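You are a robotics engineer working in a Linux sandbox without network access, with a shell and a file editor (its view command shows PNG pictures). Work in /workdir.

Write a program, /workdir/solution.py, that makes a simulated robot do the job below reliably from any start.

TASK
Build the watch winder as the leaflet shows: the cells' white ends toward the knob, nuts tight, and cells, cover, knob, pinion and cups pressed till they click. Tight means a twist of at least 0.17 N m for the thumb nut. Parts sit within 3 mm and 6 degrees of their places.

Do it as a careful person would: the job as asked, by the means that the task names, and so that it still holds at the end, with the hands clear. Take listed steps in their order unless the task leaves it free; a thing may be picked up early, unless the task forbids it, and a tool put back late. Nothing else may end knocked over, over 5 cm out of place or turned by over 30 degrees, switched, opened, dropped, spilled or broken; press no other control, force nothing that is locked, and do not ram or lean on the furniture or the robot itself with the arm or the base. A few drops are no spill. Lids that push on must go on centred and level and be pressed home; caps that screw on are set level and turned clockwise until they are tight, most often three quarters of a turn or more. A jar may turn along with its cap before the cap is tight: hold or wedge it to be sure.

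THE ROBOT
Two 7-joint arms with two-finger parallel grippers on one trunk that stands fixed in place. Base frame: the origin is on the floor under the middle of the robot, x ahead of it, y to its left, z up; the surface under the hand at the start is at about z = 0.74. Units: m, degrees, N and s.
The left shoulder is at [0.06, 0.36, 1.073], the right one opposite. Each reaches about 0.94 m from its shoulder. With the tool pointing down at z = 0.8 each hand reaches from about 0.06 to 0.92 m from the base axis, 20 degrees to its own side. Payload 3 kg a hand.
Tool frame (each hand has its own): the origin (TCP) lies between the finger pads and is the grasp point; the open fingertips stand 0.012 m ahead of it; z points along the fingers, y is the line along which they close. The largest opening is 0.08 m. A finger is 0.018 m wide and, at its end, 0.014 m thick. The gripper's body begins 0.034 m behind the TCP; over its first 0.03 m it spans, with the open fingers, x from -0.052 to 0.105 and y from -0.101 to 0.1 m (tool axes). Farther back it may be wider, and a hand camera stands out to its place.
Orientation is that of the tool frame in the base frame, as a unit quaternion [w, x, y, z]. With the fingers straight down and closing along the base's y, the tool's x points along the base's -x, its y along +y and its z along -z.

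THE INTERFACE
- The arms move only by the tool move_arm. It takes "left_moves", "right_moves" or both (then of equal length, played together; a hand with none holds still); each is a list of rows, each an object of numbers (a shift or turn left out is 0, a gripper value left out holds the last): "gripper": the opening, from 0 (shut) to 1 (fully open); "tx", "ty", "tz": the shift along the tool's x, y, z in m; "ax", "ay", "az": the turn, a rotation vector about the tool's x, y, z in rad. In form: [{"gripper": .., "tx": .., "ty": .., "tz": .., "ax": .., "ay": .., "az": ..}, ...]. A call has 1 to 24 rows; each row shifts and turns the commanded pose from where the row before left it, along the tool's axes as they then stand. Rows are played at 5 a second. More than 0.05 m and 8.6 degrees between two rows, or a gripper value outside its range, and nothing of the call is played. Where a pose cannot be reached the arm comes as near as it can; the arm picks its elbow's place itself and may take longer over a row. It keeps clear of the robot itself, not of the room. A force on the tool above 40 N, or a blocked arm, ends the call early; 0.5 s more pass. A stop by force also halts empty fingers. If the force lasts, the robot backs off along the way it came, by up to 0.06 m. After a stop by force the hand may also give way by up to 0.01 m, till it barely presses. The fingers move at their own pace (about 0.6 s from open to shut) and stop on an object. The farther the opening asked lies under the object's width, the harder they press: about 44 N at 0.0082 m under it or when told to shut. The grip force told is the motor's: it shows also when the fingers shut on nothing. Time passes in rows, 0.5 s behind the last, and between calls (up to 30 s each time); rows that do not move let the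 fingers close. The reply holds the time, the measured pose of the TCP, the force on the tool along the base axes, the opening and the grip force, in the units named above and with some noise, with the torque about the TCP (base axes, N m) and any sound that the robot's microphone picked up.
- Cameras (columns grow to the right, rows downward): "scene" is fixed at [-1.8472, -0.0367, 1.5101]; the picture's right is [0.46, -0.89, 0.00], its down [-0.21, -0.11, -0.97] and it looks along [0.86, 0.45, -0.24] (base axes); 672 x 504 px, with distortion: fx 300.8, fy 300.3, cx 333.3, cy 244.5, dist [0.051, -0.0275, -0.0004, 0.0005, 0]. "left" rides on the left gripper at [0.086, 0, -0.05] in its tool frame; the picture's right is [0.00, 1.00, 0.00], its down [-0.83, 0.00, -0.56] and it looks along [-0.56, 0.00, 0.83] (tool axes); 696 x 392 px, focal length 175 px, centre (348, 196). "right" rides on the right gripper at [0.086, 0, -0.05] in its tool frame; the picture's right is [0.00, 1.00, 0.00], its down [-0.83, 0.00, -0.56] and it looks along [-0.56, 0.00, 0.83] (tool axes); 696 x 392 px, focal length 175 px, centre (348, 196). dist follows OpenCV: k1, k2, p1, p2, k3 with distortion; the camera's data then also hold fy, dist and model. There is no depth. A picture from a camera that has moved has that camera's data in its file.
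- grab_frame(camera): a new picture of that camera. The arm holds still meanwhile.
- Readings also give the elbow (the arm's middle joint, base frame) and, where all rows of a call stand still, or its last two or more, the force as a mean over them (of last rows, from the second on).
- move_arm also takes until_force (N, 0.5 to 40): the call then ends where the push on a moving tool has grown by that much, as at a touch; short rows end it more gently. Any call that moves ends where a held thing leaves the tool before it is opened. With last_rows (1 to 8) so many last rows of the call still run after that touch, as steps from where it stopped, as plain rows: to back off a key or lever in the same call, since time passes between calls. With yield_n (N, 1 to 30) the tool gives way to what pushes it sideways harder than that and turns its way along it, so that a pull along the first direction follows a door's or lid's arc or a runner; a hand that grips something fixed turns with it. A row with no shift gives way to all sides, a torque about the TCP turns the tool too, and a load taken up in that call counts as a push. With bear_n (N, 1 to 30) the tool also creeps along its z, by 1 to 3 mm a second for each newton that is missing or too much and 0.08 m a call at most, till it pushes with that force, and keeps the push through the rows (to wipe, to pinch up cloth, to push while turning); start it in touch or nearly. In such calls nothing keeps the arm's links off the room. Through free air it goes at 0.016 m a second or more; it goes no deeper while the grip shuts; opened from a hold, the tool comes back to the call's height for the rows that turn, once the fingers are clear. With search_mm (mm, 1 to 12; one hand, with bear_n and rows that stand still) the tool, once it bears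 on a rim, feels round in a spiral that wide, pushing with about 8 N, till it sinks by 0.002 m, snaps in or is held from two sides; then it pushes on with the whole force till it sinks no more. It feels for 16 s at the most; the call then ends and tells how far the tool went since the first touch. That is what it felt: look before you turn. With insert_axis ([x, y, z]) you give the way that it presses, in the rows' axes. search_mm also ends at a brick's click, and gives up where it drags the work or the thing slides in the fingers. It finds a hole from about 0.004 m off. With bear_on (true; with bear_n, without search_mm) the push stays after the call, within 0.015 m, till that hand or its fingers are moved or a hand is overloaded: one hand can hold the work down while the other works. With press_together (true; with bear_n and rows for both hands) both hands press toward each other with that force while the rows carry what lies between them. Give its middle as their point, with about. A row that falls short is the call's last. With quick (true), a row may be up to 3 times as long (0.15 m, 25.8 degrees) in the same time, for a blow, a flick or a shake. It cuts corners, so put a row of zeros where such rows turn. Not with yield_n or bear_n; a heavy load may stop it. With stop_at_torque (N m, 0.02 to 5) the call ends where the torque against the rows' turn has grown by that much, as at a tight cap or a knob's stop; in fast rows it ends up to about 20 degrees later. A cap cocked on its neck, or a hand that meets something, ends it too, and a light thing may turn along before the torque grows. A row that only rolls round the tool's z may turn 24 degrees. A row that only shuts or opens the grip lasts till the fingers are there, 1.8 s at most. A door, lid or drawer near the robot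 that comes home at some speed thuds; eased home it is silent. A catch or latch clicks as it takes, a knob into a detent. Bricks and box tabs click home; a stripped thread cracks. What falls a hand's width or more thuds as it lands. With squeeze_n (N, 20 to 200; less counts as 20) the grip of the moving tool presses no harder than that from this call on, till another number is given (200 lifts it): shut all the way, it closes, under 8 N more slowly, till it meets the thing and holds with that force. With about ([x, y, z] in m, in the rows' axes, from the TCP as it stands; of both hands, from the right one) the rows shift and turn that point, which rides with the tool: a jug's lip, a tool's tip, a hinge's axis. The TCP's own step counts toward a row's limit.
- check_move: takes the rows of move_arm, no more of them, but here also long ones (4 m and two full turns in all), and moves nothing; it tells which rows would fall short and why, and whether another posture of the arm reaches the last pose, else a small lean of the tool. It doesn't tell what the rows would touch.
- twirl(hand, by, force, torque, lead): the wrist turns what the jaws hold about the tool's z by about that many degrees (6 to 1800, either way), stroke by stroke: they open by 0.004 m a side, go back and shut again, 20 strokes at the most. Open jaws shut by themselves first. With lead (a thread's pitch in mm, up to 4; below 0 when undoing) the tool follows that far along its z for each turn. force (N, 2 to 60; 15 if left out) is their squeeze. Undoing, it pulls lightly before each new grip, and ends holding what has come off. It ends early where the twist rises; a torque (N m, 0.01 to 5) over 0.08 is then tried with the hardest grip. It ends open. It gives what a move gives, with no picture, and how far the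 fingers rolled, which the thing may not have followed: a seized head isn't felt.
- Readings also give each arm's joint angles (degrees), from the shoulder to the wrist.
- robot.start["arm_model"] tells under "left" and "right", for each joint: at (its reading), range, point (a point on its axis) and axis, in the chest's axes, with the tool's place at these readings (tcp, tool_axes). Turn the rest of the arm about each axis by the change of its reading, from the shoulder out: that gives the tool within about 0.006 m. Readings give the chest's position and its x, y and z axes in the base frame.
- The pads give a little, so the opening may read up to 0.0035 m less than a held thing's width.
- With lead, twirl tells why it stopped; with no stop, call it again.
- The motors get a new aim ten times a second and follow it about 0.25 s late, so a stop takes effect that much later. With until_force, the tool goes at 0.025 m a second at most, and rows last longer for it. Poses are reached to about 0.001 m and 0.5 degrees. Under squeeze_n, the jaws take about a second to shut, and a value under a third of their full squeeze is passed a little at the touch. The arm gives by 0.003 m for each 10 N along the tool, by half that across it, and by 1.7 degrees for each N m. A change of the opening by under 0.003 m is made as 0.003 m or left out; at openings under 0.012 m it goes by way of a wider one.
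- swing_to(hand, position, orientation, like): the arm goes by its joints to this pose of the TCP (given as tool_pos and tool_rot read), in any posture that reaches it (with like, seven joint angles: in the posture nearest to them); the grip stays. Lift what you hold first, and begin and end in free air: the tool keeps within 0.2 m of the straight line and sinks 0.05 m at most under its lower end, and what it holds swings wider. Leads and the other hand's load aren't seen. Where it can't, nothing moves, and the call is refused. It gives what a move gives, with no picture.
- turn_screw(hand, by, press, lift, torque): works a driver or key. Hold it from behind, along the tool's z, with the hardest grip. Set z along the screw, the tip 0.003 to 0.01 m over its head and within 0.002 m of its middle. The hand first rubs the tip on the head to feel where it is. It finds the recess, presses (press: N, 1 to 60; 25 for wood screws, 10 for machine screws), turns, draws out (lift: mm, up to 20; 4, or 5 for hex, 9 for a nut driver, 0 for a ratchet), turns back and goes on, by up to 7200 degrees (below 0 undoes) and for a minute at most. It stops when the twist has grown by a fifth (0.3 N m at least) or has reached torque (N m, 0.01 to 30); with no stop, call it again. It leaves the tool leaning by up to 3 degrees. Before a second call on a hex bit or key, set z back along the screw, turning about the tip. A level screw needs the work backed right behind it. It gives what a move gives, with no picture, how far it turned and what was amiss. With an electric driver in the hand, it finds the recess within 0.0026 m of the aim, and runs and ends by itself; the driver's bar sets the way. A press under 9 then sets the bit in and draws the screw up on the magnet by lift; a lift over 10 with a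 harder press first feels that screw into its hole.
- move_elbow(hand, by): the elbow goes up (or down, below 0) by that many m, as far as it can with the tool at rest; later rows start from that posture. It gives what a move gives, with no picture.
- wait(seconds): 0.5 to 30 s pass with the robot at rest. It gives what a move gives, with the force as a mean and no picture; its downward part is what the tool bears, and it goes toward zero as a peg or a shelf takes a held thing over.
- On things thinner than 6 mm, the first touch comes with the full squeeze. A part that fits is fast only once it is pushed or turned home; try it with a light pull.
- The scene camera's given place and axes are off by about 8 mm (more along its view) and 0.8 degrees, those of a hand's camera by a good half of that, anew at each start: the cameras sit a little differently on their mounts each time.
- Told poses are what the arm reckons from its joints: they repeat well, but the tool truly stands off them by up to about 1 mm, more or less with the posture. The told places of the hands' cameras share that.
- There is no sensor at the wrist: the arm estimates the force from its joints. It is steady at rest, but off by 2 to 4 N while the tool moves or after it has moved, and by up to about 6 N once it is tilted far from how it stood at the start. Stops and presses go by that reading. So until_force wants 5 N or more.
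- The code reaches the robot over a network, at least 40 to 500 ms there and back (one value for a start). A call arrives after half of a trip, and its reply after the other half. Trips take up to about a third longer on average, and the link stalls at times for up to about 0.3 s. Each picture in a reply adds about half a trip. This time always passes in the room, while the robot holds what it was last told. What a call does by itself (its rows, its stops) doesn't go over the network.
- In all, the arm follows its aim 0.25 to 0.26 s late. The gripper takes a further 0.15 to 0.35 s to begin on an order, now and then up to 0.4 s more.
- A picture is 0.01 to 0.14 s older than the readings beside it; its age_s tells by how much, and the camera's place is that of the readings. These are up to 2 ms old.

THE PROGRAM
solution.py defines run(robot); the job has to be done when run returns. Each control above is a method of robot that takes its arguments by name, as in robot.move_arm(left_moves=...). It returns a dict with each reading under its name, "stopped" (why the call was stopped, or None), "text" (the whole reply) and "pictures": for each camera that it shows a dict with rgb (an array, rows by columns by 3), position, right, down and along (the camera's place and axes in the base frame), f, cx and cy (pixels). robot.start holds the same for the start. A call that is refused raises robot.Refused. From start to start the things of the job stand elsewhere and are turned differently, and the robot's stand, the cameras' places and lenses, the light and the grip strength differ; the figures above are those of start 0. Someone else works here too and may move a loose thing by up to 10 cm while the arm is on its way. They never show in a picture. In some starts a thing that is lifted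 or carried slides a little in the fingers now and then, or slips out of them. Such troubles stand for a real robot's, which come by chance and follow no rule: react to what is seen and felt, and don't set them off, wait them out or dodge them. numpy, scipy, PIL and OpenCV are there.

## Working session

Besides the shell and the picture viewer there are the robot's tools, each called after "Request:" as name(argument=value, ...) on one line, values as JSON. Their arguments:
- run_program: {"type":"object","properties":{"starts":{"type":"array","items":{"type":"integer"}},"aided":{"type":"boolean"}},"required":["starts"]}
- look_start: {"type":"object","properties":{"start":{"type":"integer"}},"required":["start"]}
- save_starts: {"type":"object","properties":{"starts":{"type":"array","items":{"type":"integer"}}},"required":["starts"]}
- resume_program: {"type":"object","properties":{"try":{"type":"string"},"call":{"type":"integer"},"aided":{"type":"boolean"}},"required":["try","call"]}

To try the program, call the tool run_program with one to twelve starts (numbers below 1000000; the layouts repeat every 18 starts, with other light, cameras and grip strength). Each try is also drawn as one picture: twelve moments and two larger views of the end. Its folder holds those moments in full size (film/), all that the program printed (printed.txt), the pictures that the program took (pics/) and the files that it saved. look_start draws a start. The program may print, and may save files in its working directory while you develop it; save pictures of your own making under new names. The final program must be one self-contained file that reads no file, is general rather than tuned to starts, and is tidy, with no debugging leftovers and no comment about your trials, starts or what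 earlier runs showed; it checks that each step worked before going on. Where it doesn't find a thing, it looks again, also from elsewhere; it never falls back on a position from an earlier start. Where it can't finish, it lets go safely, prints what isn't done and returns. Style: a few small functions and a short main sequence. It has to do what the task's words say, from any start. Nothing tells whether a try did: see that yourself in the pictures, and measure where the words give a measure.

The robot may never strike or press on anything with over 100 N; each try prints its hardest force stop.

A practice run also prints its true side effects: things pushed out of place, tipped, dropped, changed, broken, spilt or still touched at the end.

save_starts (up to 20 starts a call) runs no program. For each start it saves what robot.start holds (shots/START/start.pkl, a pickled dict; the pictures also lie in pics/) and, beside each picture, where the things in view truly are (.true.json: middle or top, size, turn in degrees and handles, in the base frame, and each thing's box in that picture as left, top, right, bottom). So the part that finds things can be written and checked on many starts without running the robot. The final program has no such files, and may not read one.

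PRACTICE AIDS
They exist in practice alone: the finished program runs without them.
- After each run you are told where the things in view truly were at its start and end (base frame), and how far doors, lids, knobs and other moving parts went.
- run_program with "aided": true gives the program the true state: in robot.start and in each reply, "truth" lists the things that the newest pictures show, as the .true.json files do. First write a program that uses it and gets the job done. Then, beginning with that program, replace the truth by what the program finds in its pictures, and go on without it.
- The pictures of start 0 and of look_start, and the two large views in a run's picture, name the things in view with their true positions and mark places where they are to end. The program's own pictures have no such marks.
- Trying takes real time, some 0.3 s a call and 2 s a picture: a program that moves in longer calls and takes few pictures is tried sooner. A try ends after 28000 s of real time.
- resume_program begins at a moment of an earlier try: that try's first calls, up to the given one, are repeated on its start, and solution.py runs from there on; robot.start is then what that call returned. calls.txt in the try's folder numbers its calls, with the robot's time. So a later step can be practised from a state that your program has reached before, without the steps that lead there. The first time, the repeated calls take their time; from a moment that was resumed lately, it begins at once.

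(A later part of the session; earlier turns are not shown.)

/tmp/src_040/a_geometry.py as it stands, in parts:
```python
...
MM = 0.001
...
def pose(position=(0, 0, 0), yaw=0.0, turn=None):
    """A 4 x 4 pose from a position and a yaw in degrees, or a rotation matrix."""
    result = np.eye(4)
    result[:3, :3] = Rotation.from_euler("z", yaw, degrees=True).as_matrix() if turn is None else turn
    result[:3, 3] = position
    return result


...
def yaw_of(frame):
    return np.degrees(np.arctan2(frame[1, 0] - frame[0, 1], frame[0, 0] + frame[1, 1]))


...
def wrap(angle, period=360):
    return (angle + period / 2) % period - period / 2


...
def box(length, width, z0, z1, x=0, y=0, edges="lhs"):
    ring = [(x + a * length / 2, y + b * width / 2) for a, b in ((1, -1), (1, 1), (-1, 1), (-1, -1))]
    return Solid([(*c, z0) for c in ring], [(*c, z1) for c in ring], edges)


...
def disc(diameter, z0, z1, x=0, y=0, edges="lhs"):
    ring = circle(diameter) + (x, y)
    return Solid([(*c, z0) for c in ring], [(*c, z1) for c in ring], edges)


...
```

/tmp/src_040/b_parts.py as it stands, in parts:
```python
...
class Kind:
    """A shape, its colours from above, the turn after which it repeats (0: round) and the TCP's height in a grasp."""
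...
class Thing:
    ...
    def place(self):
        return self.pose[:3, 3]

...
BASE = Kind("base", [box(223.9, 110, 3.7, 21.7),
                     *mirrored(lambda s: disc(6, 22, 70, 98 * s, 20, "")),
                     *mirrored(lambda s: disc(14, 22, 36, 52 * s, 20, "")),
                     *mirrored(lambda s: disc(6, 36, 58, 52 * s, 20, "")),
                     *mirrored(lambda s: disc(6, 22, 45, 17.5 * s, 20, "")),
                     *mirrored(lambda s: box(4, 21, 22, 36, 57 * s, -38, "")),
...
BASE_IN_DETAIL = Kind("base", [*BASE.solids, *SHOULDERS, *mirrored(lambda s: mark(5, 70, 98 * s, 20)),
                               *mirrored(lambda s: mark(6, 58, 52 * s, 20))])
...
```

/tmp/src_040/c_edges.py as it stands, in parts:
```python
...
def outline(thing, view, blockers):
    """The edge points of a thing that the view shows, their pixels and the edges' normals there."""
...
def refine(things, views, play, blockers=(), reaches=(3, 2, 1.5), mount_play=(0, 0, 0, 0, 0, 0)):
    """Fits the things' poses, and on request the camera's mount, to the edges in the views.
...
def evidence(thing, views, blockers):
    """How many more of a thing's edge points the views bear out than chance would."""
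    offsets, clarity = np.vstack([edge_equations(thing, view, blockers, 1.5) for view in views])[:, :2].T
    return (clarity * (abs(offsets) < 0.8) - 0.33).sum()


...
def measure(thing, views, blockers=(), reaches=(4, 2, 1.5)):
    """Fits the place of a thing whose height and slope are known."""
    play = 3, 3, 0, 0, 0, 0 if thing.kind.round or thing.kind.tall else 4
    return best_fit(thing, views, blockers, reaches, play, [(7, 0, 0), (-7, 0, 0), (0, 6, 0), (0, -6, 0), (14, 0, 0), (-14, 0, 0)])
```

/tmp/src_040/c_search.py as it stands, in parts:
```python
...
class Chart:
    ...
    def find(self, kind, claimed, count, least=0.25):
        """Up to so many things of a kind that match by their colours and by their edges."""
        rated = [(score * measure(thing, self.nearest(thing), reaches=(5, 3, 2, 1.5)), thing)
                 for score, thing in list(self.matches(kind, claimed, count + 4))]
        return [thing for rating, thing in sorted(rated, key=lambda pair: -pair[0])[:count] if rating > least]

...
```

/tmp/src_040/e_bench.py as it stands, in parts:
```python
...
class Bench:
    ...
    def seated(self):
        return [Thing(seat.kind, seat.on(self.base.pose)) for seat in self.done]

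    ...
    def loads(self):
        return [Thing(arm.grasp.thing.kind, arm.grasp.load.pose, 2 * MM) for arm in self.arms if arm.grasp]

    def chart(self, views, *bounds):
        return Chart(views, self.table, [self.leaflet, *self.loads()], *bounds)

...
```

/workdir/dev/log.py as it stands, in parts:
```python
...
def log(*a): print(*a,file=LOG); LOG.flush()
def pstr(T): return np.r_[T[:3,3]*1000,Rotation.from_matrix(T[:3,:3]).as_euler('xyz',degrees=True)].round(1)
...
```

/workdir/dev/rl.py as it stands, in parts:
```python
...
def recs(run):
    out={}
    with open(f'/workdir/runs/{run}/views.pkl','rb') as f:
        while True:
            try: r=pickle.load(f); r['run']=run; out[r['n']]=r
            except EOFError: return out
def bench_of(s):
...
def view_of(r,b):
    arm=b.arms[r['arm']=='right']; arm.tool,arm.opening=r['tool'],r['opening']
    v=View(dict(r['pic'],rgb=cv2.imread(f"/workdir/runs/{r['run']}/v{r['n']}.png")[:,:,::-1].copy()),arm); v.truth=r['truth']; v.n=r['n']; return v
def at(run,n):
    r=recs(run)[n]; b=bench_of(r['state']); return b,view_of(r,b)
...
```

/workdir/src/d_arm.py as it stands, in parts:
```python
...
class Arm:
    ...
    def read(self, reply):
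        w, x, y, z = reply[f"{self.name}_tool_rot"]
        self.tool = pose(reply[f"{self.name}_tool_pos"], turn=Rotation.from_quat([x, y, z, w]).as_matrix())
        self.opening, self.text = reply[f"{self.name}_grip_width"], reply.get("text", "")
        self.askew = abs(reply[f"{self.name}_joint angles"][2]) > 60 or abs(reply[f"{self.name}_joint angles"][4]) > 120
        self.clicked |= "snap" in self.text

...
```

```bash
cd /workdir; cat dev/k.sh; awk '/^FIT 12/{p=1} p' runs/041_start166/log.txt | grep -vE '^    #' | cut -c1-200 | head -60
```

```text
#!/bin/bash
# k.sh RUN FITNO [extra regex]: key lines of one seat's fitting
sed -n "/^FIT $2 /,/^FIT $(($2+1)) /p" /workdir/runs/$1/log.txt | grep -E "^FIT|^ [a-zA-Z]|^  [a-zA-Z!]|left the tool${3:+|$3}" | grep -v "base moved\|stock\|straighten" | sed -E 's/ j \[[^]]*\]//; s/head pan[^|]*\|?//; s/stops so far[^|]*\|?//; s/; the commanded pose.*//; s/  +/ /g' | cut -c1-170
FIT 12 bridge call 580 clock 963 real 1018
 approach bridge right [540.7 -98.5 754.    0.    0.   82.8] lean 0 strain [0.06 0.13 0.   0.   0.  ]
  there True bridge [540.5 -98.  754.    0.    0.   82.7] agree 0.99 true [-1.   0.3  0. ] h 6 dyaw 0 tilt 0
  hold agree 0.97 [ 0.3 -0.4  0.4] [-0.1  0.1 -0. ] true [-0.7  0.4 -0.1] h 6 dyaw -0 tilt 0
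  base moved 15.2 [ 695.7 -131.6  177.5] agree 0.43 true [-9.8 11.9  0. ] h 70 dyaw -0 tilt 0
  !locate_base: the base is not where it was
  !fit: the base is not where it was
 set_down bridge [630.  50. 740.   0.   0. -90.]
 INSPECT 606 619 bridge [630.  50.] -> bridge [629.4  49.5 740.2  -0.2   0.   90.1] true [-0.5 -0.6 -0.2] h 6 dyaw -0 tilt 0
  base moved 14.8 [ 704.4 -143.7  177.5] agree 0.85 true [-0.6  0.3  0. ] h 70 dyaw -0 tilt 0
 stock [ 704.4 -143.7  740.     0.     0.   177.5] 7 of 7 cup[ 587. -277.] cup[ 591. -435.] gold watch[ 512. -422.] silver watch[ 786. -345.] thumb nut[ 873. -295.] thumb nut[ 732. -251.] bridge[629. 
FIT 12 bridge call 651 clock 1093 real 1133
 approach bridge right [629.2  49.5 740.2  -0.2   0.   90.1] lean 0 strain [0.06 0.   0.   0.64 0.19]
  there True bridge [630.2  50.  740.2  -0.2   0.   90.1] agree 0.94 true [-1.   0.2 -0.2] h 6 dyaw -0 tilt 0
  hold agree 0.98 [0.3 0.1 0.3] [-0.3 -0.5 -0.1] true [-1.3  0.5 -1. ] h 7 dyaw -0 tilt 0
  base moved 14.0 [ 698.1 -131.2  177.5] agree 0.25 true [-7.5 12.5  0. ] h 70 dyaw -0 tilt 0
  !locate_base: the base is not where it was
  !fit: the base is not where it was
 set_down bridge [645.  50. 740.   0.   0. -90.]
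 INSPECT 677 691 bridge [645.  50.] -> bridge [644.7  48.6 739.9  -0.3   0.   90.3] true [-0.6 -0.3  0.1] h 6 dyaw -0 tilt 0
  straighten left
  base moved 14.2 [ 704.5 -143.8  177.4] agree 0.88 true [-0.5  0.2  0. ] h 70 dyaw -0 tilt 0
 stock [ 704.5 -143.8  740.     0.     0.   177.4] 7 of 7 cup[ 587. -277.] cup[ 591. -435.] gold watch[ 512. -421.] silver watch[ 787. -345.] thumb nut[ 873. -295.] thumb nut[ 733. -252.] bridge[644. 
FIT 12 bridge call 730 clock 1247 real 1255
 approach bridge right [644.4  48.7 739.9  -0.3   0.   90.3] lean 0 strain [0.07 0.   0.   0.69 0.19]
  there True bridge [645.6  49.3 739.9  -0.3   0.   90.3] agree 0.94 true [-1.3  0.6  0.1] h 6 dyaw -0 tilt 0
  hold agree 0.98 [ 0.5 -0.3 -0.3] [-0.5 -0.5  0.2] true [-1.5  0.5 -0. ] h 6 dyaw -1 tilt 0
  base moved 15.9 [ 694.1 -131.8  177.5] agree 0.40 true [-11.4  11.7   0. ] h 70 dyaw -0 tilt 0
  !locate_base: the base is not where it was
  !fit: the base is not where it was
 set_down bridge [645.  50. 740.   0.   0. -90.]
 INSPECT 756 770 bridge [645.  50.] -> bridge [643.6  48.3 740.1   0.    0.   89.9] true [-0.3 -0.4 -0.1] h 6 dyaw 0 tilt 0
  straighten left
  base moved 16.0 [ 704.4 -144.1  177.5] agree 0.82 true [-0.6 -0.1  0. ] h 70 dyaw -1 tilt 0
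 stock [ 704.4 -144.1  740.     0.     0.   177.5] 7 of 7 cup[ 587. -277.] cup[ 591. -435.] gold watch[ 512. -421.] silver watch[ 786. -345.] thumb nut[ 873. -295.] thumb nut[ 732. -252.] bridge[643. 
FIT 12 bridge call 809 clock 1402 real 1382
 approach bridge right [643.1  47.9 740.1   0.    0.   90. ] lean 0 strain [0.07 0.   0.   0.69 0.18]
  there True bridge [644.3  48.9 740.1   0.    0.   90. ] agree 0.94 true [-0.9  0.3 -0.1] h 6 dyaw 0 tilt 0
  hold agree 0.98 [ 0.4  0.1 -0.6] [-0.1 -0.4  0. ] true [-0.6  1.  -0.4] h 6 dyaw 0 tilt 0
  base moved 15.2 [ 695.5 -131.8  177.5] agree 0.44 true [-10.   11.8   0. ] h 70 dyaw -0 tilt 0
  !locate_base: the base is not where it was
  !fit: the base is not where it was
 set_down bridge [645.  50. 740.   0.   0. -90.]
 INSPECT 832 845 bridge [645.  50.] -> bridge [645.1  49.6 740.1   0.1  -0.   90.3] true [-0.6  0.1 -0.1] h 6 dyaw -0 tilt 0
  straighten left
  base moved 15.0 [ 704.5 -143.8  177.4] agree 0.84 true [-0.5  0.1  0. ] h 70 dyaw -0 tilt 0
 stock [ 704.5 -143.8  740.     0.     0.   177.4] 7 of 7 cup[ 587. -277.] cup[ 591. -435.] gold watch[ 512. -422.] silver watch[ 787. -345.] thumb nut[ 873. -295.] thumb nut[ 733. -251.] bridge[645. 
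FIT 12 bridge call 880 clock 1552 real 1501
 approach bridge right [645.1  49.3 740.1   0.1  -0.   90.4] lean 0 strain [0.07 0.   0.   0.7  0.19]
  there True bridge [646.   50.2 740.1   0.1  -0.   90.3] agree 0.93 true [-1.2  1.  -0.1] h 6 dyaw -0 tilt 0
  hold agree 0.99 [-0.2 -0.4  0.1] [ 0.  -0.2 -0. ] true [ 0.4  0.4 -0.8] h 7 dyaw 0 tilt 0
  base moved 21.9 [ 686.2 -131.8  177.4] agree 0.69 true [-19.4  11.3   0. ] h 70 dyaw -0 tilt 0
  !locate_base: the base is not where it was
  !fit: the base is not where it was
 set_down bridge [645.  50. 740.   0.   0. -90.]
 INSPECT 906 920 bridge [645.  50.] -> bridge [644.1  50.5 740.1   0.1  -0.   90.2] true [ 0.5  0.1 -0.2] h 6 dyaw -0 tilt 0
  straighten left
  base moved 21.4 [ 703.9 -143.9  177.3] agree 0.83 true [-1.1  0.1  0. ] h 70 dyaw -0 tilt 0
 stock [ 703.9 -143.9  740.     0.     0.   177.3] 7 of 7 cup[ 587. -277.] cup[ 591. -435.] gold watch[ 512. -421.] silver watch[ 787. -345.] thumb nut[ 873. -295.] thumb nut[ 733. -252.] bridge[644. 
FIT 12 bridge call 959 clock 1709 real 1632
```

```bash
cd /workdir; awk '/^FIT 13/{p=1} p' runs/041_start169/log.txt | grep -E '^[^ ]|^ [^ ]|^  [^ ]|left the tool|thud' | sed -E 's/ j \[[^]]*\]//' | cut -c1-220 | head -70
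```

```text
FIT 13 thumb nut call 737 clock 1420 real 1432
 approach thumb nut right [ 564.5 -509.5  740.     0.     0.     0. ] lean 0 strain [0.01 0.19 0.   0.07 0.  ]
  there True thumb nut [ 564.4 -510.1  740.     0.     0.     0. ] agree 0.95 true [ 0.6 -0.9  0. ] h 13 dyaw 0 tilt 0
  hold agree 0.93 [-1.1  0.4  0.3] [0.3 0.8 0. ] true [ 0.  -0.1 -0. ] h 13 dyaw 0 tilt 0
  base moved 2.3 [722.8 -22.2 -67.2] agree 0.88 true [1.2 0.8 0. ] h 70 dyaw 0 tilt 0
  hold agree 0.87 [-1.2  0.6 -0.1] [-0.1 -0.2  0. ] true [ 0.2  0.2 -0.5] h 14 dyaw 0 tilt 0
  base moved 0.1 [722.9 -22.2 -67.2] agree 0.88 true [1.2 0.7 0. ] h 70 dyaw 0 tilt 0
  press() h 6.0 off [ 0.5 -0.7] click False
  base moved 0.8 [722.1 -22.3 -67.5] agree 0.77 true [1.4 1.5 0. ] h 70 dyaw -0 tilt 0
  SEATED thumb nut click False agree 0.76 [ 0.   0.4 -0.2  0.2 -0.2 -0. ] true [1.5 1.5 0. ] h 13 dyaw 0 tilt 0
FIT 14 thumb nut call 848 clock 1648 real 1775
 approach thumb nut right [ 835.9 -336.3  740.     0.     0.     0. ] lean 0 strain [0.01 0.   0.   0.95 0.  ]
  there True thumb nut [ 836.4 -336.9  740.     0.     0.     0. ] agree 0.92 true [ 0.6 -1.1  0. ] h 13 dyaw 0 tilt 0
  hold agree 0.94 [-1.5  0.6  0.4] [-0.1  0.2  0. ] true [ 0.3 -0.4  0. ] h 13 dyaw 0 tilt 0
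    #865 1676.8 r 24 [ 792.3 -201.9  804.6] yaw 67.2 lean 0.1 F [1, 0, -2] w 5.7 g 0.1 stopped in row 8 (right hand): the held thing left the tool; the commanded pose is now the measured one
  !fit: the thumb nut slipped out of the fingers
  base moved 0.8 [722.6 -21.7 -67.6] agree 0.74 true [1.7 0.8 0. ] h 70 dyaw -0 tilt 0
 stock [722.6 -21.7 740.    0.    0.  -67.6] 4 of 5 cup[ 677. -414.] gold watch[ 709. -186.] silver watch[ 692. -323.] cup[ 809. -218.]
 INSPECT 902 939 thumb nut [ 792.3 -201.8] -> nothing no truth
FIT 14 thumb nut call 939 clock 1862 real 1960
  base moved 1.1 [722.1 -22.7 -67.5] agree 0.88 true [1.  1.6 0. ] h 70 dyaw -0 tilt 0
  !fit: the thumb nut is not to be seen
  straighten right
  base moved 0.7 [722.7 -22.4 -67.7] agree 0.77 true [1.  0.9 0. ] h 70 dyaw -0 tilt 0
 stock [722.7 -22.4 740.    0.    0.  -67.7] 4 of 5 cup[ 677. -414.] gold watch[ 709. -185.] silver watch[ 692. -321.] cup[ 809. -218.]
 INSPECT 979 1016 thumb nut [ 792.3 -201.8] -> nothing no truth
FIT 14 thumb nut call 1016 clock 2068 real 2125
  base moved 0.9 [722.  -23.  -67.5] agree 0.95 true [0.8 1.8 0. ] h 70 dyaw -0 tilt 0
  !fit: the thumb nut is not to be seen
  straighten right
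  base moved 1.0 [722.7 -22.2 -67.7] agree 0.73 true [1.3 0.9 0. ] h 70 dyaw -0 tilt 0
 stock [722.7 -22.2 740.    0.    0.  -67.7] 4 of 5 cup[ 677. -414.] gold watch[ 709. -186.] silver watch[ 692. -321.] cup[ 809. -218.]
 INSPECT 1060 1097 thumb nut [ 792.3 -201.8] -> nothing true [-83.5 -48.6   5.8] h 13 dyaw 0 tilt 0
FIT 14 thumb nut call 1097 clock 2270 real 2298
  base moved 1.1 [722.1 -23.1 -67.6] agree 0.95 true [0.7 1.8 0. ] h 70 dyaw -0 tilt 0
  !fit: the thumb nut is not to be seen
  straighten right
  base moved 1.2 [722.7 -22.  -67.6] agree 0.78 true [1.4 0.8 0. ] h 70 dyaw -0 tilt 0
 stock [722.7 -22.  740.    0.    0.  -67.6] 4 of 5 cup[ 677. -414.] gold watch[ 709. -186.] silver watch[ 691. -322.] cup[ 809. -218.]
 INSPECT 1142 1179 thumb nut [ 792.3 -201.8] -> thumb nut [661.8 -61.7 754.1 -35.6  -0.7 -68. ] no truth
FIT 14 thumb nut call 1179 clock 2476 real 2467
 RELOCATE thumb nut [  0.  -6.  12. 174.  32. -92.] w 25
 approach thumb nut right [661.8 -61.7 754.1 -35.6  -0.7 -68. ] lean 6 strain [0.36 0.   0.16 0.58 0.  ]
  there False thumb nut [668.2 -58.5 749.  -35.6  -0.7 -68. ] agree 0.46 true [86.6 42.5 88.1] h 13 dyaw 0 tilt 0
 SLIDE thumb nut [ 640.3 -251.5]
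 approach thumb nut right [668.2 -58.5 749.  -35.6  -0.7 -68. ] lean 0 strain [0.33 0.   0.   0.52 0.  ]
  there False thumb nut [675.4 -56.2 743.6 -35.6  -0.7 -68. ] agree 0.66 true [86.1 33.3 88.1] h 13 dyaw 0 tilt 0
  !fit: no hand can bring the thumb nut nearer
  straighten right
  base moved 0.1 [722.7 -22.1 -67.7] agree 0.79 true [1.3 0.9 0. ] h 70 dyaw -0 tilt 0
 stock [722.7 -22.1 740.    0.    0.  -67.7] 4 of 5 cup[ 677. -414.] gold watch[ 710. -187.] silver watch[ 692. -321.] cup[ 809. -219.]
  straighten right
 INSPECT 1224 1276 thumb nut [675.4 -56.2] -> nothing no truth
FIT 14 thumb nut call 1276 clock 2758 real 2707
  base moved 1.1 [722.2 -23.1 -67.6] agree 0.94 true [0.6 1.7 0. ] h 70 dyaw -0 tilt 0
  !fit: the thumb nut is not to be seen
  straighten right
  base moved 1.1 [722.7 -22.1 -67.6] agree 0.76 true [1.3 0.9 0. ] h 70 dyaw -0 tilt 0
 stock [722.7 -22.1 740.    0.    0.  -67.6] 4 of 5 cup[ 677. -414.] gold watch[ 709. -187.] silver watch[ 692. -321.] cup[ 809. -218.]
  straighten right
 INSPECT 1320 1372 thumb nut [675.4 -56.2] -> nothing true [86.1 33.3 88.1] h 13 dyaw 0 tilt 0
FIT 14 thumb nut call 1372 clock 3001 real 2902
  base moved 0.7 [722.  -22.5 -67.5] agree 0.95 true [1.2 1.6 0. ] h 70 dyaw -1 tilt 0
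  !fit: the thumb nut is not to be seen
  base moved 0.9 [722.7 -21.9 -67.6] agree 0.76 true [1.5 0.8 0. ] h 70 dyaw -0 tilt 0
 stock [722.7 -21.9 740.    0.    0.  -67.6] 4 of 5 cup[ 677. -414.] gold watch[ 709. -186.] silver watch[ 692. -322.] cup[ 809. -219.]
  straighten right
 INSPECT 1413 1466 thumb nut [675.4 -56.2] -> thumb nut#1 [640.4 -17.5 740.    0.    0.  -87.4] no truth
FIT 14 thumb nut call 1466 clock 3243 real 3086
 RELOCATE thumb nut#1 [  3.  -7.  26. 168.  -4. -90.] w 24
```

```bash
cd /workdir; awk '/^FIT 12/{p=1} p' runs/041_start166/log.txt | head -30 | sed -E 's/head pan[^|]*//' | cut -c1-200; cat dev/v2.py; cat dev/rl.py; cat dev/dl.py | head -60; cat dev/y3.py
```

```text
FIT 12 bridge call 580 clock 963 real 1018
 approach bridge right [540.7 -98.5 754.    0.    0.   82.8] lean 0 strain [0.06 0.13 0.   0.   0.  ]
    #581 964.4 r 2 [ 801.1 -168.4  890.2] yaw -2.6 lean 0.2 j [33, 56, -31, 65, 28, 65, 5] F [-1, -1, -1] w 22.4 g 0.1 
    #582 967.4 r 11 [540.9 -98.6 890.2] yaw 82.9 lean 0.5 j [50, 16, -22, 128, 11, 37, -62] F [-1, -1, 0] w 41.6 g 0.0 
    #583 look right
    #584 969.0 r 2 [540.4 -98.1 890.4] yaw 82.6 lean 0.3 j [50, 17, -22, 128, 10, 38, -61] F [0, -1, -1] w 41.6 g 0.0 
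    #585 972.5 r 14{'until_force': 8} [540.9 -97.8 821.6] yaw 82.6 lean 0.3 j [47, 26, -18, 127, 15, 29, -64] F [-2, 0, 0] w 41.6 g 0.0 
    #586 look right
  there True bridge [540.5 -98.  754.    0.    0.   82.7] agree 0.99 true [-1.   0.3  0. ] h 6 dyaw 0 tilt 0
    #587 976.1 r 12{'until_force': 8} [539.8 -98.  766.9] yaw 83.0 lean 0.3 j [45, 33, -15, 125, 20, 24, -68] F [-1, 0, 0] w 41.6 g 0.1 
    #588 977.0 r 1 [541.1 -97.9 766.9] yaw 82.5 lean 0.4 j [45, 33, -14, 125, 20, 24, -68] F [0, -1, 0] w 41.6 g 0.1 
    #589 978.0 r 1 [539.5 -98.3 767.1] yaw 83.1 lean 0.5 j [45, 33, -14, 126, 20, 23, -68] F [0, -1, -1] w 41.6 g 0.1 
    #590 978.9 r 1 [540.8 -97.8 767. ] yaw 82.5 lean 0.3 j [45, 33, -15, 125, 20, 24, -68] F [-1, -1, 0] w 41.6 g 0.1 
    #591 979.9 r 1 [540.8 -98.  767.1] yaw 82.5 lean 0.3 j [45, 33, -15, 125, 20, 24, -68] F [-1, -1, 0] w 41.6 g 0.0 
    #592 980.8 r 1 [540.8 -98.  767. ] yaw 83.0 lean 0.4 j [45, 33, -14, 125, 20, 24, -68] F [-1, 0, -1] w 41.6 g 0.1 
    #593 982.5 r 1{'squeeze_n': 20} [540.5 -98.2 766.9] yaw 83.1 lean 0.4 j [44, 33, -14, 125, 20, 24, -69] F [-1, -1, 1] w 31.8 g 17.6 
    #594 983.9 r 3 [540.5 -98.5 787. ] yaw 83.1 lean 0.4 j [45, 30, -15, 126, 18, 26, -68] F [0, -1, -3] w 31.8 g 17.7 
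    #595 look right
  hold agree 0.97 [ 0.3 -0.4  0.4] [-0.1  0.1 -0. ] true [-0.7  0.4 -0.1] h 6 dyaw -0 tilt 0
    #596 985.4 r 1 [539.9 -98.9 823.5] yaw 83.1 lean 0.4 j [47, 25, -17, 127, 16, 30, -66] F [-1, -1, -2] w 31.8 g 17.3 
    #597 988.4 r 11 [ 704.5 -163.3  838.3] yaw -2.6 lean 0.2 j [46, 45, -33, 96, 31, 48, 2] F [-1, 0, -3] w 31.8 g 17.6 
    #598 look right
  base moved 15.2 [ 695.7 -131.6  177.5] agree 0.43 true [-9.8 11.9  0. ] h 70 dyaw -0 tilt 0
    #599 991.3 r 3 [ 694.7 -151.7  839.4] yaw -2.5 lean 0.3 j [47, 44, -33, 98, 31, 48, 3] F [0, -1, -4] w 31.8 g 17.2 
    #600 look right
  !locate_base: the base is not where it was
  !fit: the base is not where it was
    #601 994.5 r 4 [ 694.8 -152.   869.2] yaw -2.5 lean 0.2 j [48, 41, -34, 98, 29, 50, 4] F [-1, -1, -2] w 31.8 g 17.8 
 set_down bridge [630.  50. 740.   0.   0. -90.]
    #602 998.0 r 13 [629.8  50.1 839.1] yaw 89.8 lean 0.5 j [48, 44, -15, 90, 14, 47, -62] F [-1, -1, -2] w 31.8 g 17.4 
from rl import *
# v2.py run n n n ... : whole views with all believed things drawn
run=sys.argv[1]; R=recs(run); ims=[]
for n in map(int,sys.argv[2:]):
    n=max(x for x in R if x<=n); b=bench_of(R[n]['state']); v=view_of(R[n],b); im=v.image[...,::-1].copy()
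    for t in [*b.things(),*b.loads()]:
        for q in outline(t,v,[])[1]: cv2.circle(im,(int(q[0]*16),int(q[1]*16)),6,(0,255,0),-1,cv2.LINE_AA,4)
    cv2.putText(im,f'{run} {n}',(2,12),0,0.45,(0,255,255)); ims.append(im)
sheet(ims,2)
from dl import *
import sys
KD={k.name+(f'#{i}' if i else ''):k for u in[BASE,LEAFLET,CELL_REST,BRIDGE_REST,*PARTS] for i,k in enumerate(u.postures)}
NAMES={'base':'winder base','bridge':'brass bridge','cover':'cell cover','cup':'watch cup','pinion':'red pinion','knob':'speed knob'}
class FR: start={f'{h}_{k}':v for h,s in(('left',1),('right',-1)) for k,v in dict(tool_rot=[0,0,1,0],tool_pos=[0.35,0.55*s,1.05],grip_width=0.08,**{'joint angles':[0]*7}).items()}
def recs(run):
    out={}
    with open(f'/workdir/runs/{run}/views.pkl','rb') as f:
        while True:
            try: r=pickle.load(f); r['run']=run; out[r['n']]=r
            except EOFError: return out
def bench_of(s):
    b=Bench(FR())
    if s['table']: c=np.array(s['table']); b.table=Solid(c[:4]/MM,c[4:]/MM,edges='')
    for a,m,h in zip(b.arms,s['mounts'],s['held']):
        a.mount=np.array(m); a.grasp=h and Grasp(a,Thing(KD[h[0]],np.eye(4)),np.array(h[1]),h[2])
    for n,p in s['things']:
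        t=Thing(KD[n],np.array(p))
        if n=='leaflet': b.leaflet=t
        elif n=='base': b.base=t
        elif 'rest' in n: b.rests.append(t)
        else: b.loose.append(t)
    b.done=SEATS[:s['done']]; b.surveys=s['surveys']; return b
def view_of(r,b):
    arm=b.arms[r['arm']=='right']; arm.tool,arm.opening=r['tool'],r['opening']
    v=View(dict(r['pic'],rgb=cv2.imread(f"/workdir/runs/{r['run']}/v{r['n']}.png")[:,:,::-1].copy()),arm); v.truth=r['truth']; v.n=r['n']; return v
def at(run,n):
    r=recs(run)[n]; b=bench_of(r['state']); return b,view_of(r,b)
def draw(ch,table,things,g=0.0022):
    a=ch.colours(0.012,g)[0]*[1,1,2]
    l=np.stack([a[...,2]+(2*a[...,0]+a[...,1])/3,a[...,2]+(-a[...,0]+a[...,1])/3,a[...,2]-(a[...,0]+2*a[...,1])/3],-1)
    im=np.ascontiguousarray(np.clip(np.exp(l)*120,0,255).astype(np.uint8)[...,::-1])
    if table: cv2.polylines(im,[np.int32((table.corners[:4,:2]-ch.low)/g)],True,(255,0,0))
    for t in things:
        cv2.polylines(im,[cv2.convexHull(np.int32((carry(t.pose,t.kind.corners)[:,:2]-ch.low)/g+0.5))],True,(0,255,0))
        cv2.putText(im,t.kind.name[:7],np.int32((t.place[:2]-ch.low)/g+[8,-8]),0,0.35,(255,255,255))
    return im
import glob,pickle,types,json,time,os
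import numpy as np
np.set_printoptions(precision=2,suppress=True,linewidth=220)
SRC=''.join(open(f).read() for f in sorted(glob.glob('/workdir/src/*.py')))
exec(compile(SRC,'SRC','exec'),globals())
class FakeArm:
    def __init__(s,name): s.name=name; s.mount=np.eye(4)
def mkview(pic,arm):
    arm.tool=pose(pic['tool_pos'],turn=pic['tool_R']); arm.opening=pic['grip']; v=View(pic,arm); v.pic=pic; return v
def loadset(run):
    arms={h:FakeArm(h) for h in ('left','right')}; V={}
    for f in sorted(glob.glob(f'/workdir/runs/{run}/v_*.pkl')):
        n=os.path.basename(f)[2:-4]; V[n]=mkview(pickle.load(open(f,'rb')),arms[n.split('_')[0]])
    truth={}
    for v in V.values():
        for t in v.pic['truth']: truth[(t['name'],tuple(t['centre']))]=t
    return arms,V,list(truth.values())
RUNS=[os.path.basename(p) for p in sorted(glob.glob('/workdir/runs/00[67]_*'))]
def mstr(m): return np.r_[m[:3,3]*1000,Rotation.from_matrix(m[:3,:3]).as_rotvec(degrees=True)]
def pstr(T): return np.r_[T[:3,3]*1000,Rotation.from_matrix(T[:3,:3]).as_euler('xyz',degrees=True)]
def overlay(view,things,blockers=(),sz=380,pad=6):
    P=[outline(t,view,blockers)[1] for t in things]; uv=np.vstack(P)
    if len(uv)==0: return np.zeros((sz,sz,3),np.uint8)
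    c=(uv.min(0)+uv.max(0))/2; r=(uv.max(0)-uv.min(0)).max()/2+pad; k=sz/(2*r)
    M=np.array([[k,0,sz/2-k*c[0]],[0,k,sz/2-k*c[1]]])
    im=cv2.warpAffine(view.image[...,::-1].astype(np.uint8),M,(sz,sz),flags=cv2.INTER_CUBIC)
    for q in uv@M[:,:2].T+M[:,2]: cv2.circle(im,(int(q[0]*16),int(q[1]*16)),10,(0,255,0),-1,cv2.LINE_AA,4)
    return im
def sheet(ims,n,path='/workdir/pics/a.png'):
    ims=list(ims)
    while len(ims)%n: ims.append(ims[0]*0)
    cv2.imwrite(path,np.vstack([np.hstack(ims[i:i+n]) for i in range(0,len(ims),n)]))
from rl import *
import glob,re
from multiprocessing import Pool
def f(d):
    run=d.split('/')[-1]; L=open(d+'/log.txt').read().split('\n'); R=recs(run); out=[]
    for i,l in enumerate(L):
        if l.startswith('  SEATED') or l.startswith('  !confirm'):
            n=int(re.search(r'#(\d+) look',L[i-1])[1]); b=bench_of(R[n]['state']); v=view_of(R[n],b); v.arm.look=lambda: v; seat=SEATS[len(b.done)]
            a=measure(Thing(BASE_IN_DETAIL,b.base.pose),[v],[*b.seated(),*b.loose],(8,4,2,1.5))
            try: m=locate_base(b,[v])*1000
            except Trouble: m=-1
            out.append((run,len(b.done),a,m,bool(seen_in_seat(b,v.arm,seat)),l[2]=='S'))
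    return out
if __name__=='__main__':
    with Pool(2) as P: O=sum(P.map(f,sorted(glob.glob('/workdir/runs/039_*')+glob.glob('/workdir/runs/040_*'))+['/workdir/runs/037_start132'],1),[])
    for k in sorted({o[1] for o in O}):
        A=np.array([o[2:4] for o in O if o[1]==k]); print(k,len(A),'agree min %.2f med %.2f'%(A[:,0].min(),np.median(A[:,0])),'moved max %.1f'%A[:,1].max())
    print([o for o in O if not(o[4] and o[5]) or o[3]<0 or o[3]>3])
```

```bash
cd /workdir/dev; export OMP_NUM_THREADS=1 OPENBLAS_NUM_THREADS=1; python3 v2.py 041_start166 598 600; cat > b1.py <<'E'
from rl import *
b,v=at(sys.argv[1],int(sys.argv[2]))
bl=[*b.seated(),*b.loose,*b.loads()]
for reaches in ((8,4,2,1.5),(4,2,1.5),(1.5,)):
  for shift in [(0,0,0),(7, 0, 0), (-7, 0, 0), (0, 6, 0), (0, -6, 0), (14, 0, 0), (-14, 0, 0)]:
    t=Thing(BASE_IN_DETAIL,b.base.pose@pose(np.array(shift)*MM)); a=refine([t],[v],(3,3,0,0,0,4),bl,reaches)
    print(reaches,shift,'%.2f'%a,'ev %.1f'%evidence(t,[v],bl),len(outline(t,v,bl)[0]),pstr(np.linalg.inv(b.base.pose)@t.pose)[[0,1,5]])
for f in b.chart([v]).find(BASE,[b.leaflet],1,least=0.08):
    t=Thing(BASE_IN_DETAIL,f.pose@pose(yaw=180*(f.pose[:3,0]@b.base.pose[:3,0]<0))); print(measure(t,[v],b.loads()),evidence(t,[v],b.loads()),len(outline(t,v,b.loads())[0]),pstr(np.linalg.inv(b.base.pose)@t.pose)[[0,1,5]])
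E
python3 b1.py 041_start166 598
```

```text
(8, 4, 2, 1.5) (0, 0, 0) 0.00 ev 3.4 8 [0. 0. 0.]
(8, 4, 2, 1.5) (7, 0, 0) 0.00 ev 2.7 7 [7. 0. 0.]
(8, 4, 2, 1.5) (-7, 0, 0) 0.18 ev -1.3 22 [-7.06 -0.14  0.32]
(8, 4, 2, 1.5) (0, 6, 0) 0.00 ev -1.7 5 [0. 6. 0.]
(8, 4, 2, 1.5) (0, -6, 0) 0.00 ev -4.6 14 [ 0.03 -6.04 -0.12]
(8, 4, 2, 1.5) (14, 0, 0) 0.00 ev 1.0 6 [14.  0.  0.]
(8, 4, 2, 1.5) (-14, 0, 0) 0.00 ev 1.9 9 [-14.6    1.94  -1.08]
(4, 2, 1.5) (0, 0, 0) 0.00 ev 3.4 8 [0. 0. 0.]
(4, 2, 1.5) (7, 0, 0) 0.00 ev 2.7 7 [7. 0. 0.]
(4, 2, 1.5) (-7, 0, 0) 0.27 ev -1.3 22 [-7.16 -0.19  0.34]
(4, 2, 1.5) (0, 6, 0) 0.00 ev -1.7 5 [0. 6. 0.]
(4, 2, 1.5) (0, -6, 0) 0.14 ev -2.5 13 [ 0.02 -6.4   1.82]
(4, 2, 1.5) (14, 0, 0) 0.00 ev 1.0 6 [14.  0.  0.]
(4, 2, 1.5) (-14, 0, 0) 0.00 ev 2.3 9 [-14.74   0.78  -0.31]
(1.5,) (0, 0, 0) 0.00 ev 3.4 8 [0. 0. 0.]
(1.5,) (7, 0, 0) 0.00 ev 2.7 7 [7. 0. 0.]
(1.5,) (-7, 0, 0) 0.30 ev -1.5 23 [-7.41 -0.15  0.31]
(1.5,) (0, 6, 0) 0.00 ev -1.7 5 [0. 6. 0.]
(1.5,) (0, -6, 0) 0.00 ev -4.6 14 [ 0.   -6.04 -0.11]
(1.5,) (14, 0, 0) 0.00 ev 1.0 6 [14.  0.  0.]
(1.5,) (-14, 0, 0) 0.50 ev 0.2 12 [-14.49  -0.28   0.36]
0.7308551061387155 20.443610413074495 51 [  9.67 -11.76   0.14]
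```

View /workdir/pics/a.png

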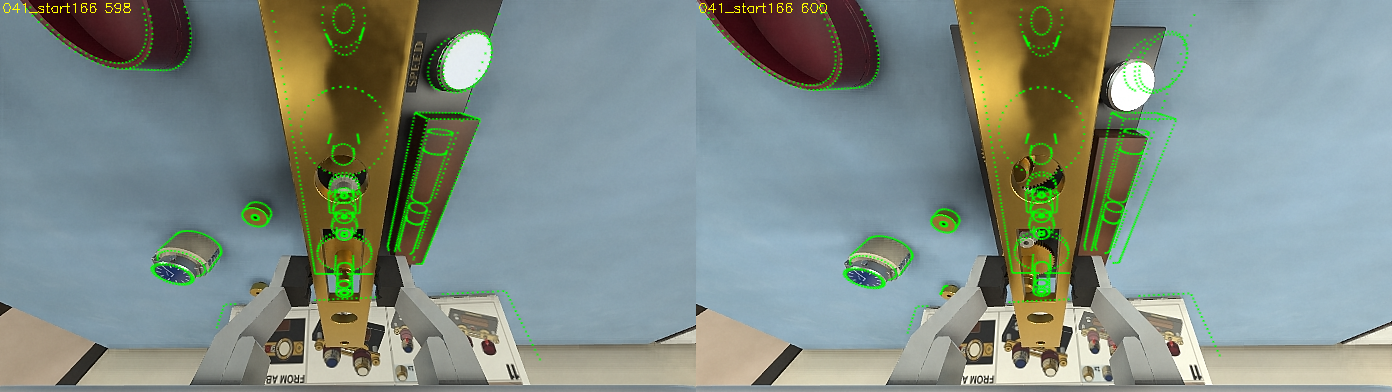

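```bash
cd /workdir/dev; export OMP_NUM_THREADS=1 OPENBLAS_NUM_THREADS=1; cat > b2.py <<'E'
from rl import *
import glob,re
from multiprocessing import Pool
COV=Kind("base",[*BASE_IN_DETAIL.solids, box(124.8,28.3,22,42.3,0,-38), disc(24,22,36,86,-38,"lh"), disc(21.5,36,38,86,-38,"h")])
def f(d):
    run=d.split('/')[-1]; L=open(d+'/log.txt').read().split('\n'); R=recs(run); out=[]
    for i,l in enumerate(L):
        if l.startswith('  base moved') or l.startswith('  !locate_base'):
            if L[i+1].startswith(' stock'): continue
            m=[re.search(r'#(\d+) look',x) for x in L[i-3:i]]; m=[x for x in m if x]
            if not m: continue
            n=int(m[-1][1]); b=bench_of(R[n]['state'])
            if len(b.done) not in (4,8,12,15,17,18): continue
            v=view_of(R[n],b); tr=[t for t in v.truth if t['name']=='winder base']
            bl=[*b.seated(),*b.loose,*b.loads()]; row=[]
            for K in (BASE_IN_DETAIL,COV):
                t=Thing(K,b.base.pose); npt=len(outline(t,v,bl)[0]); a=measure(t,[v],bl,(8,4,2,1.5))
                e=(t.pose[:2,:2].T@(np.array(tr[0]['centre'][:2])-t.place[:2])*1000).tolist()+[wrap(tr[0]['yaw']-yaw_of(t.pose))] if tr else [np.nan]*3
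                row+=[npt,a,*e,*pstr(np.linalg.inv(b.base.pose)@t.pose)[[0,1,5]]]
            out.append((run,n,len(b.done),bool(b.loads()),row))
    return out
if __name__=='__main__':
    with Pool(2) as P: O=sum(P.map(f,sorted(sum([glob.glob(f'/workdir/runs/{r}_*') for r in ('038','039','041')],[])),1),[])
    pickle.dump(O,open('/tmp/b2.pkl','wb'))
    for k in sorted({o[2:4] for o in O}):
        A=np.array([o[4] for o in O if o[2:4]==k and o[0]!='041_start166'])
        print(k,len(A))
        for B in (A[:,:8],A[:,8:]): print('   pts min %d p10 %d med %d'%(B[:,0].min(),np.percentile(B[:,0],10),np.median(B[:,0])),'agree min %.2f med %.2f'%(B[:,1].min(),np.median(B[:,1])),'err mean',np.nanmean(B[:,2:5],0),'sd',np.nanstd(B[:,2:5],0),'max',np.nanmax(abs(B[:,2:5]),0))
        print('   diff sd',(A[:,5:8]-A[:,13:]).std(0),'mean',(A[:,5:8]-A[:,13:]).mean(0),'max',abs(A[:,5:8]-A[:,13:]).max(0))
    for o in O:
        if o[0]=='041_start166' and o[2]==12 and o[1]<760: print(o[1],np.array(o[4]))
E
time python3 b2.py
```

```text
(4, False) 11
   pts min 164 p10 165 med 178 agree min 0.70 med 0.80 err mean [ 0.07 -0.15  0.13] sd [0.61 0.67 0.27] max [1.16 1.43 0.58]
   pts min 345 p10 348 med 426 agree min 0.46 med 0.59 err mean [-0.01  0.67  0.26] sd [0.52 0.63 0.46] max [0.96 1.83 0.8 ]
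   diff sd [0.18 0.28 0.36] mean [-0.08  0.82  0.13] max [0.51 1.38 0.77]
(4, True) 70
   pts min 126 p10 130 med 188 agree min 0.57 med 0.80 err mean [ 0.07 -0.02  0.04] sd [0.57 0.6  0.31] max [1.33 1.86 0.83]
   pts min 317 p10 326 med 434 agree min 0.47 med 0.72 err mean [-0.03  0.54  0.12] sd [0.49 0.62 0.36] max [1.2  2.13 0.79]
   diff sd [0.27 0.39 0.24] mean [-0.1   0.56  0.08] max [1.16 1.8  0.73]
(8, False) 11
   pts min 147 p10 167 med 188 agree min 0.50 med 0.60 err mean [0.26 0.04 0.18] sd [0.56 0.57 0.27] max [1.15 1.21 0.65]
   pts min 414 p10 440 med 491 agree min 0.52 med 0.62 err mean [0.08 0.64 0.14] sd [0.87 0.57 0.36] max [1.32 1.95 0.72]
   diff sd [0.7  0.2  0.17] mean [-0.18  0.6  -0.04] max [1.46 0.93 0.34]
(8, True) 70
   pts min 62 p10 82 med 121 agree min 0.56 med 0.89 err mean [0.15 0.09 0.1 ] sd [0.57 0.54 0.31] max [1.37 1.27 0.69]
   pts min 323 p10 352 med 421 agree min 0.56 med 0.75 err mean [-0.07  0.48  0.06] sd [0.68 0.61 0.36] max [1.69 1.73 0.72]
   diff sd [0.51 0.23 0.13] mean [-0.22  0.38 -0.04] max [1.47 1.15 0.32]
(12, False) 11
   pts min 122 p10 141 med 195 agree min 0.61 med 0.67 err mean [0.06 0.08 0.17] sd [0.49 0.5  0.27] max [1.11 0.95 0.57]
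   pts min 331 p10 350 med 419 agree min 0.62 med 0.79 err mean [0.1  0.5  0.17] sd [0.43 0.43 0.3 ] max [1.07 1.27 0.57]
   diff sd [0.17 0.18 0.09] mean [0.04 0.42 0.01] max [0.56 0.82 0.15]
(12, True) 70
   pts min 11 p10 13 med 30 agree min 0.93 med 1.00 err mean [ 0.04 -0.13  0.09] sd [0.55 0.63 0.35] max [1.27 1.34 0.71]
   pts min 162 p10 190 med 252 agree min 0.66 med 0.86 err mean [-0.11  0.54  0.17] sd [0.5  0.53 0.35] max [1.14 1.63 0.87]
   diff sd [0.24 0.23 0.19] mean [-0.16  0.67  0.08] max [0.92 1.09 0.55]
(15, True) 66
   pts min 40 p10 43 med 184 agree min 0.54 med 0.76 err mean [-0.3  -0.02  0.05] sd [0.54 0.56 0.37] max [1.66 1.42 0.8 ]
   pts min 293 p10 319 med 402 agree min 0.60 med 0.75 err mean [-0.14  0.25  0.11] sd [0.6  0.54 0.36] max [1.71 1.61 0.74]
   diff sd [0.32 0.21 0.16] mean [0.16 0.27 0.06] max [1.72 0.84 0.38]
(17, False) 10
   pts min 49 p10 155 med 221 agree min 0.68 med 0.82 err mean [-0.06  0.12 -0.04] sd [0.47 0.48 0.26] max [0.78 0.82 0.53]
   pts min 276 p10 294 med 521 agree min 0.64 med 0.78 err mean [-0.15  0.37 -0.06] sd [0.45 0.44 0.3 ] max [0.89 0.99 0.6 ]
   diff sd [0.08 0.25 0.1 ] mean [-0.08  0.25 -0.02] max [0.22 0.82 0.28]
(17, True) 68
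   pts min 49 p10 61 med 160 agree min 0.66 med 0.88 err mean [-0.07  0.01  0.04] sd [0.63 0.67 0.38] max [1.69 2.08 0.94]
   pts min 203 p10 239 med 319 agree min 0.55 med 0.80 err mean [-0.17  0.19 -0.01] sd [0.66 0.57 0.41] max [1.84 1.26 0.87]
   diff sd [0.24 0.3  0.2 ] mean [-0.09  0.18 -0.05] max [1.09 1.31 1.25]
(18, False) 10
   pts min 131 p10 136 med 208 agree min 0.61 med 0.80 err mean [ 0.21  0.38 -0.1 ] sd [0.65 0.55 0.29] max [1.24 1.23 0.51]
   pts min 365 p10 369 med 540 agree min 0.61 med 0.73 err mean [ 0.24  0.5  -0.13] sd [0.51 0.47 0.21] max [1.06 1.26 0.45]
   diff sd [0.3  0.2  0.12] mean [ 0.04  0.12 -0.03] max [0.6  0.56 0.32]
(18, True) 66
   pts min 83 p10 128 med 201 agree min 0.46 med 0.86 err mean [0.27 0.07 0.01] sd [0.56 0.63 0.38] max [1.29 1.63 0.77]
   pts min 273 p10 334 med 460 agree min 0.61 med 0.78 err mean [ 0.2   0.13 -0.02] sd [0.54 0.61 0.37] max [1.35 1.53 0.69]
   diff sd [0.29 0.28 0.18] mean [-0.06  0.06 -0.03] max [1.05 1.25 0.84]
598 [  8.     0.    -0.17   0.16  -0.31   0.     0.     0.   331.     0.8   -0.01   0.41  -0.59  -0.16  -0.26   0.28]
600 [  8.     0.    -9.82  11.95  -0.45   0.     0.    -0.   331.     0.52 -12.47   0.2   -0.42   2.65  11.73  -0.03]
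669 [  9.     0.    -0.63   0.3   -0.46   0.    -0.    -0.   334.     0.85  -0.13   0.85  -0.61  -0.49  -0.55   0.14]
671 [  8.     0.    -7.49  12.52  -0.46   0.     0.    -0.   331.     0.54  -4.33   0.19  -0.45  -3.16  12.33  -0.01]
748 [  9.     0.    -0.48   0.2   -0.36   0.     0.     0.   333.     0.78   0.18   0.36  -0.57  -0.65  -0.16   0.21]
750 [  8.     0.   -11.44  11.68  -0.47   0.    -0.    -0.   332.     0.57 -12.59  -0.04  -0.49   1.15  11.72   0.02]
real	1m51.366s
user	3m29.758s
sys	0m1.281s
```

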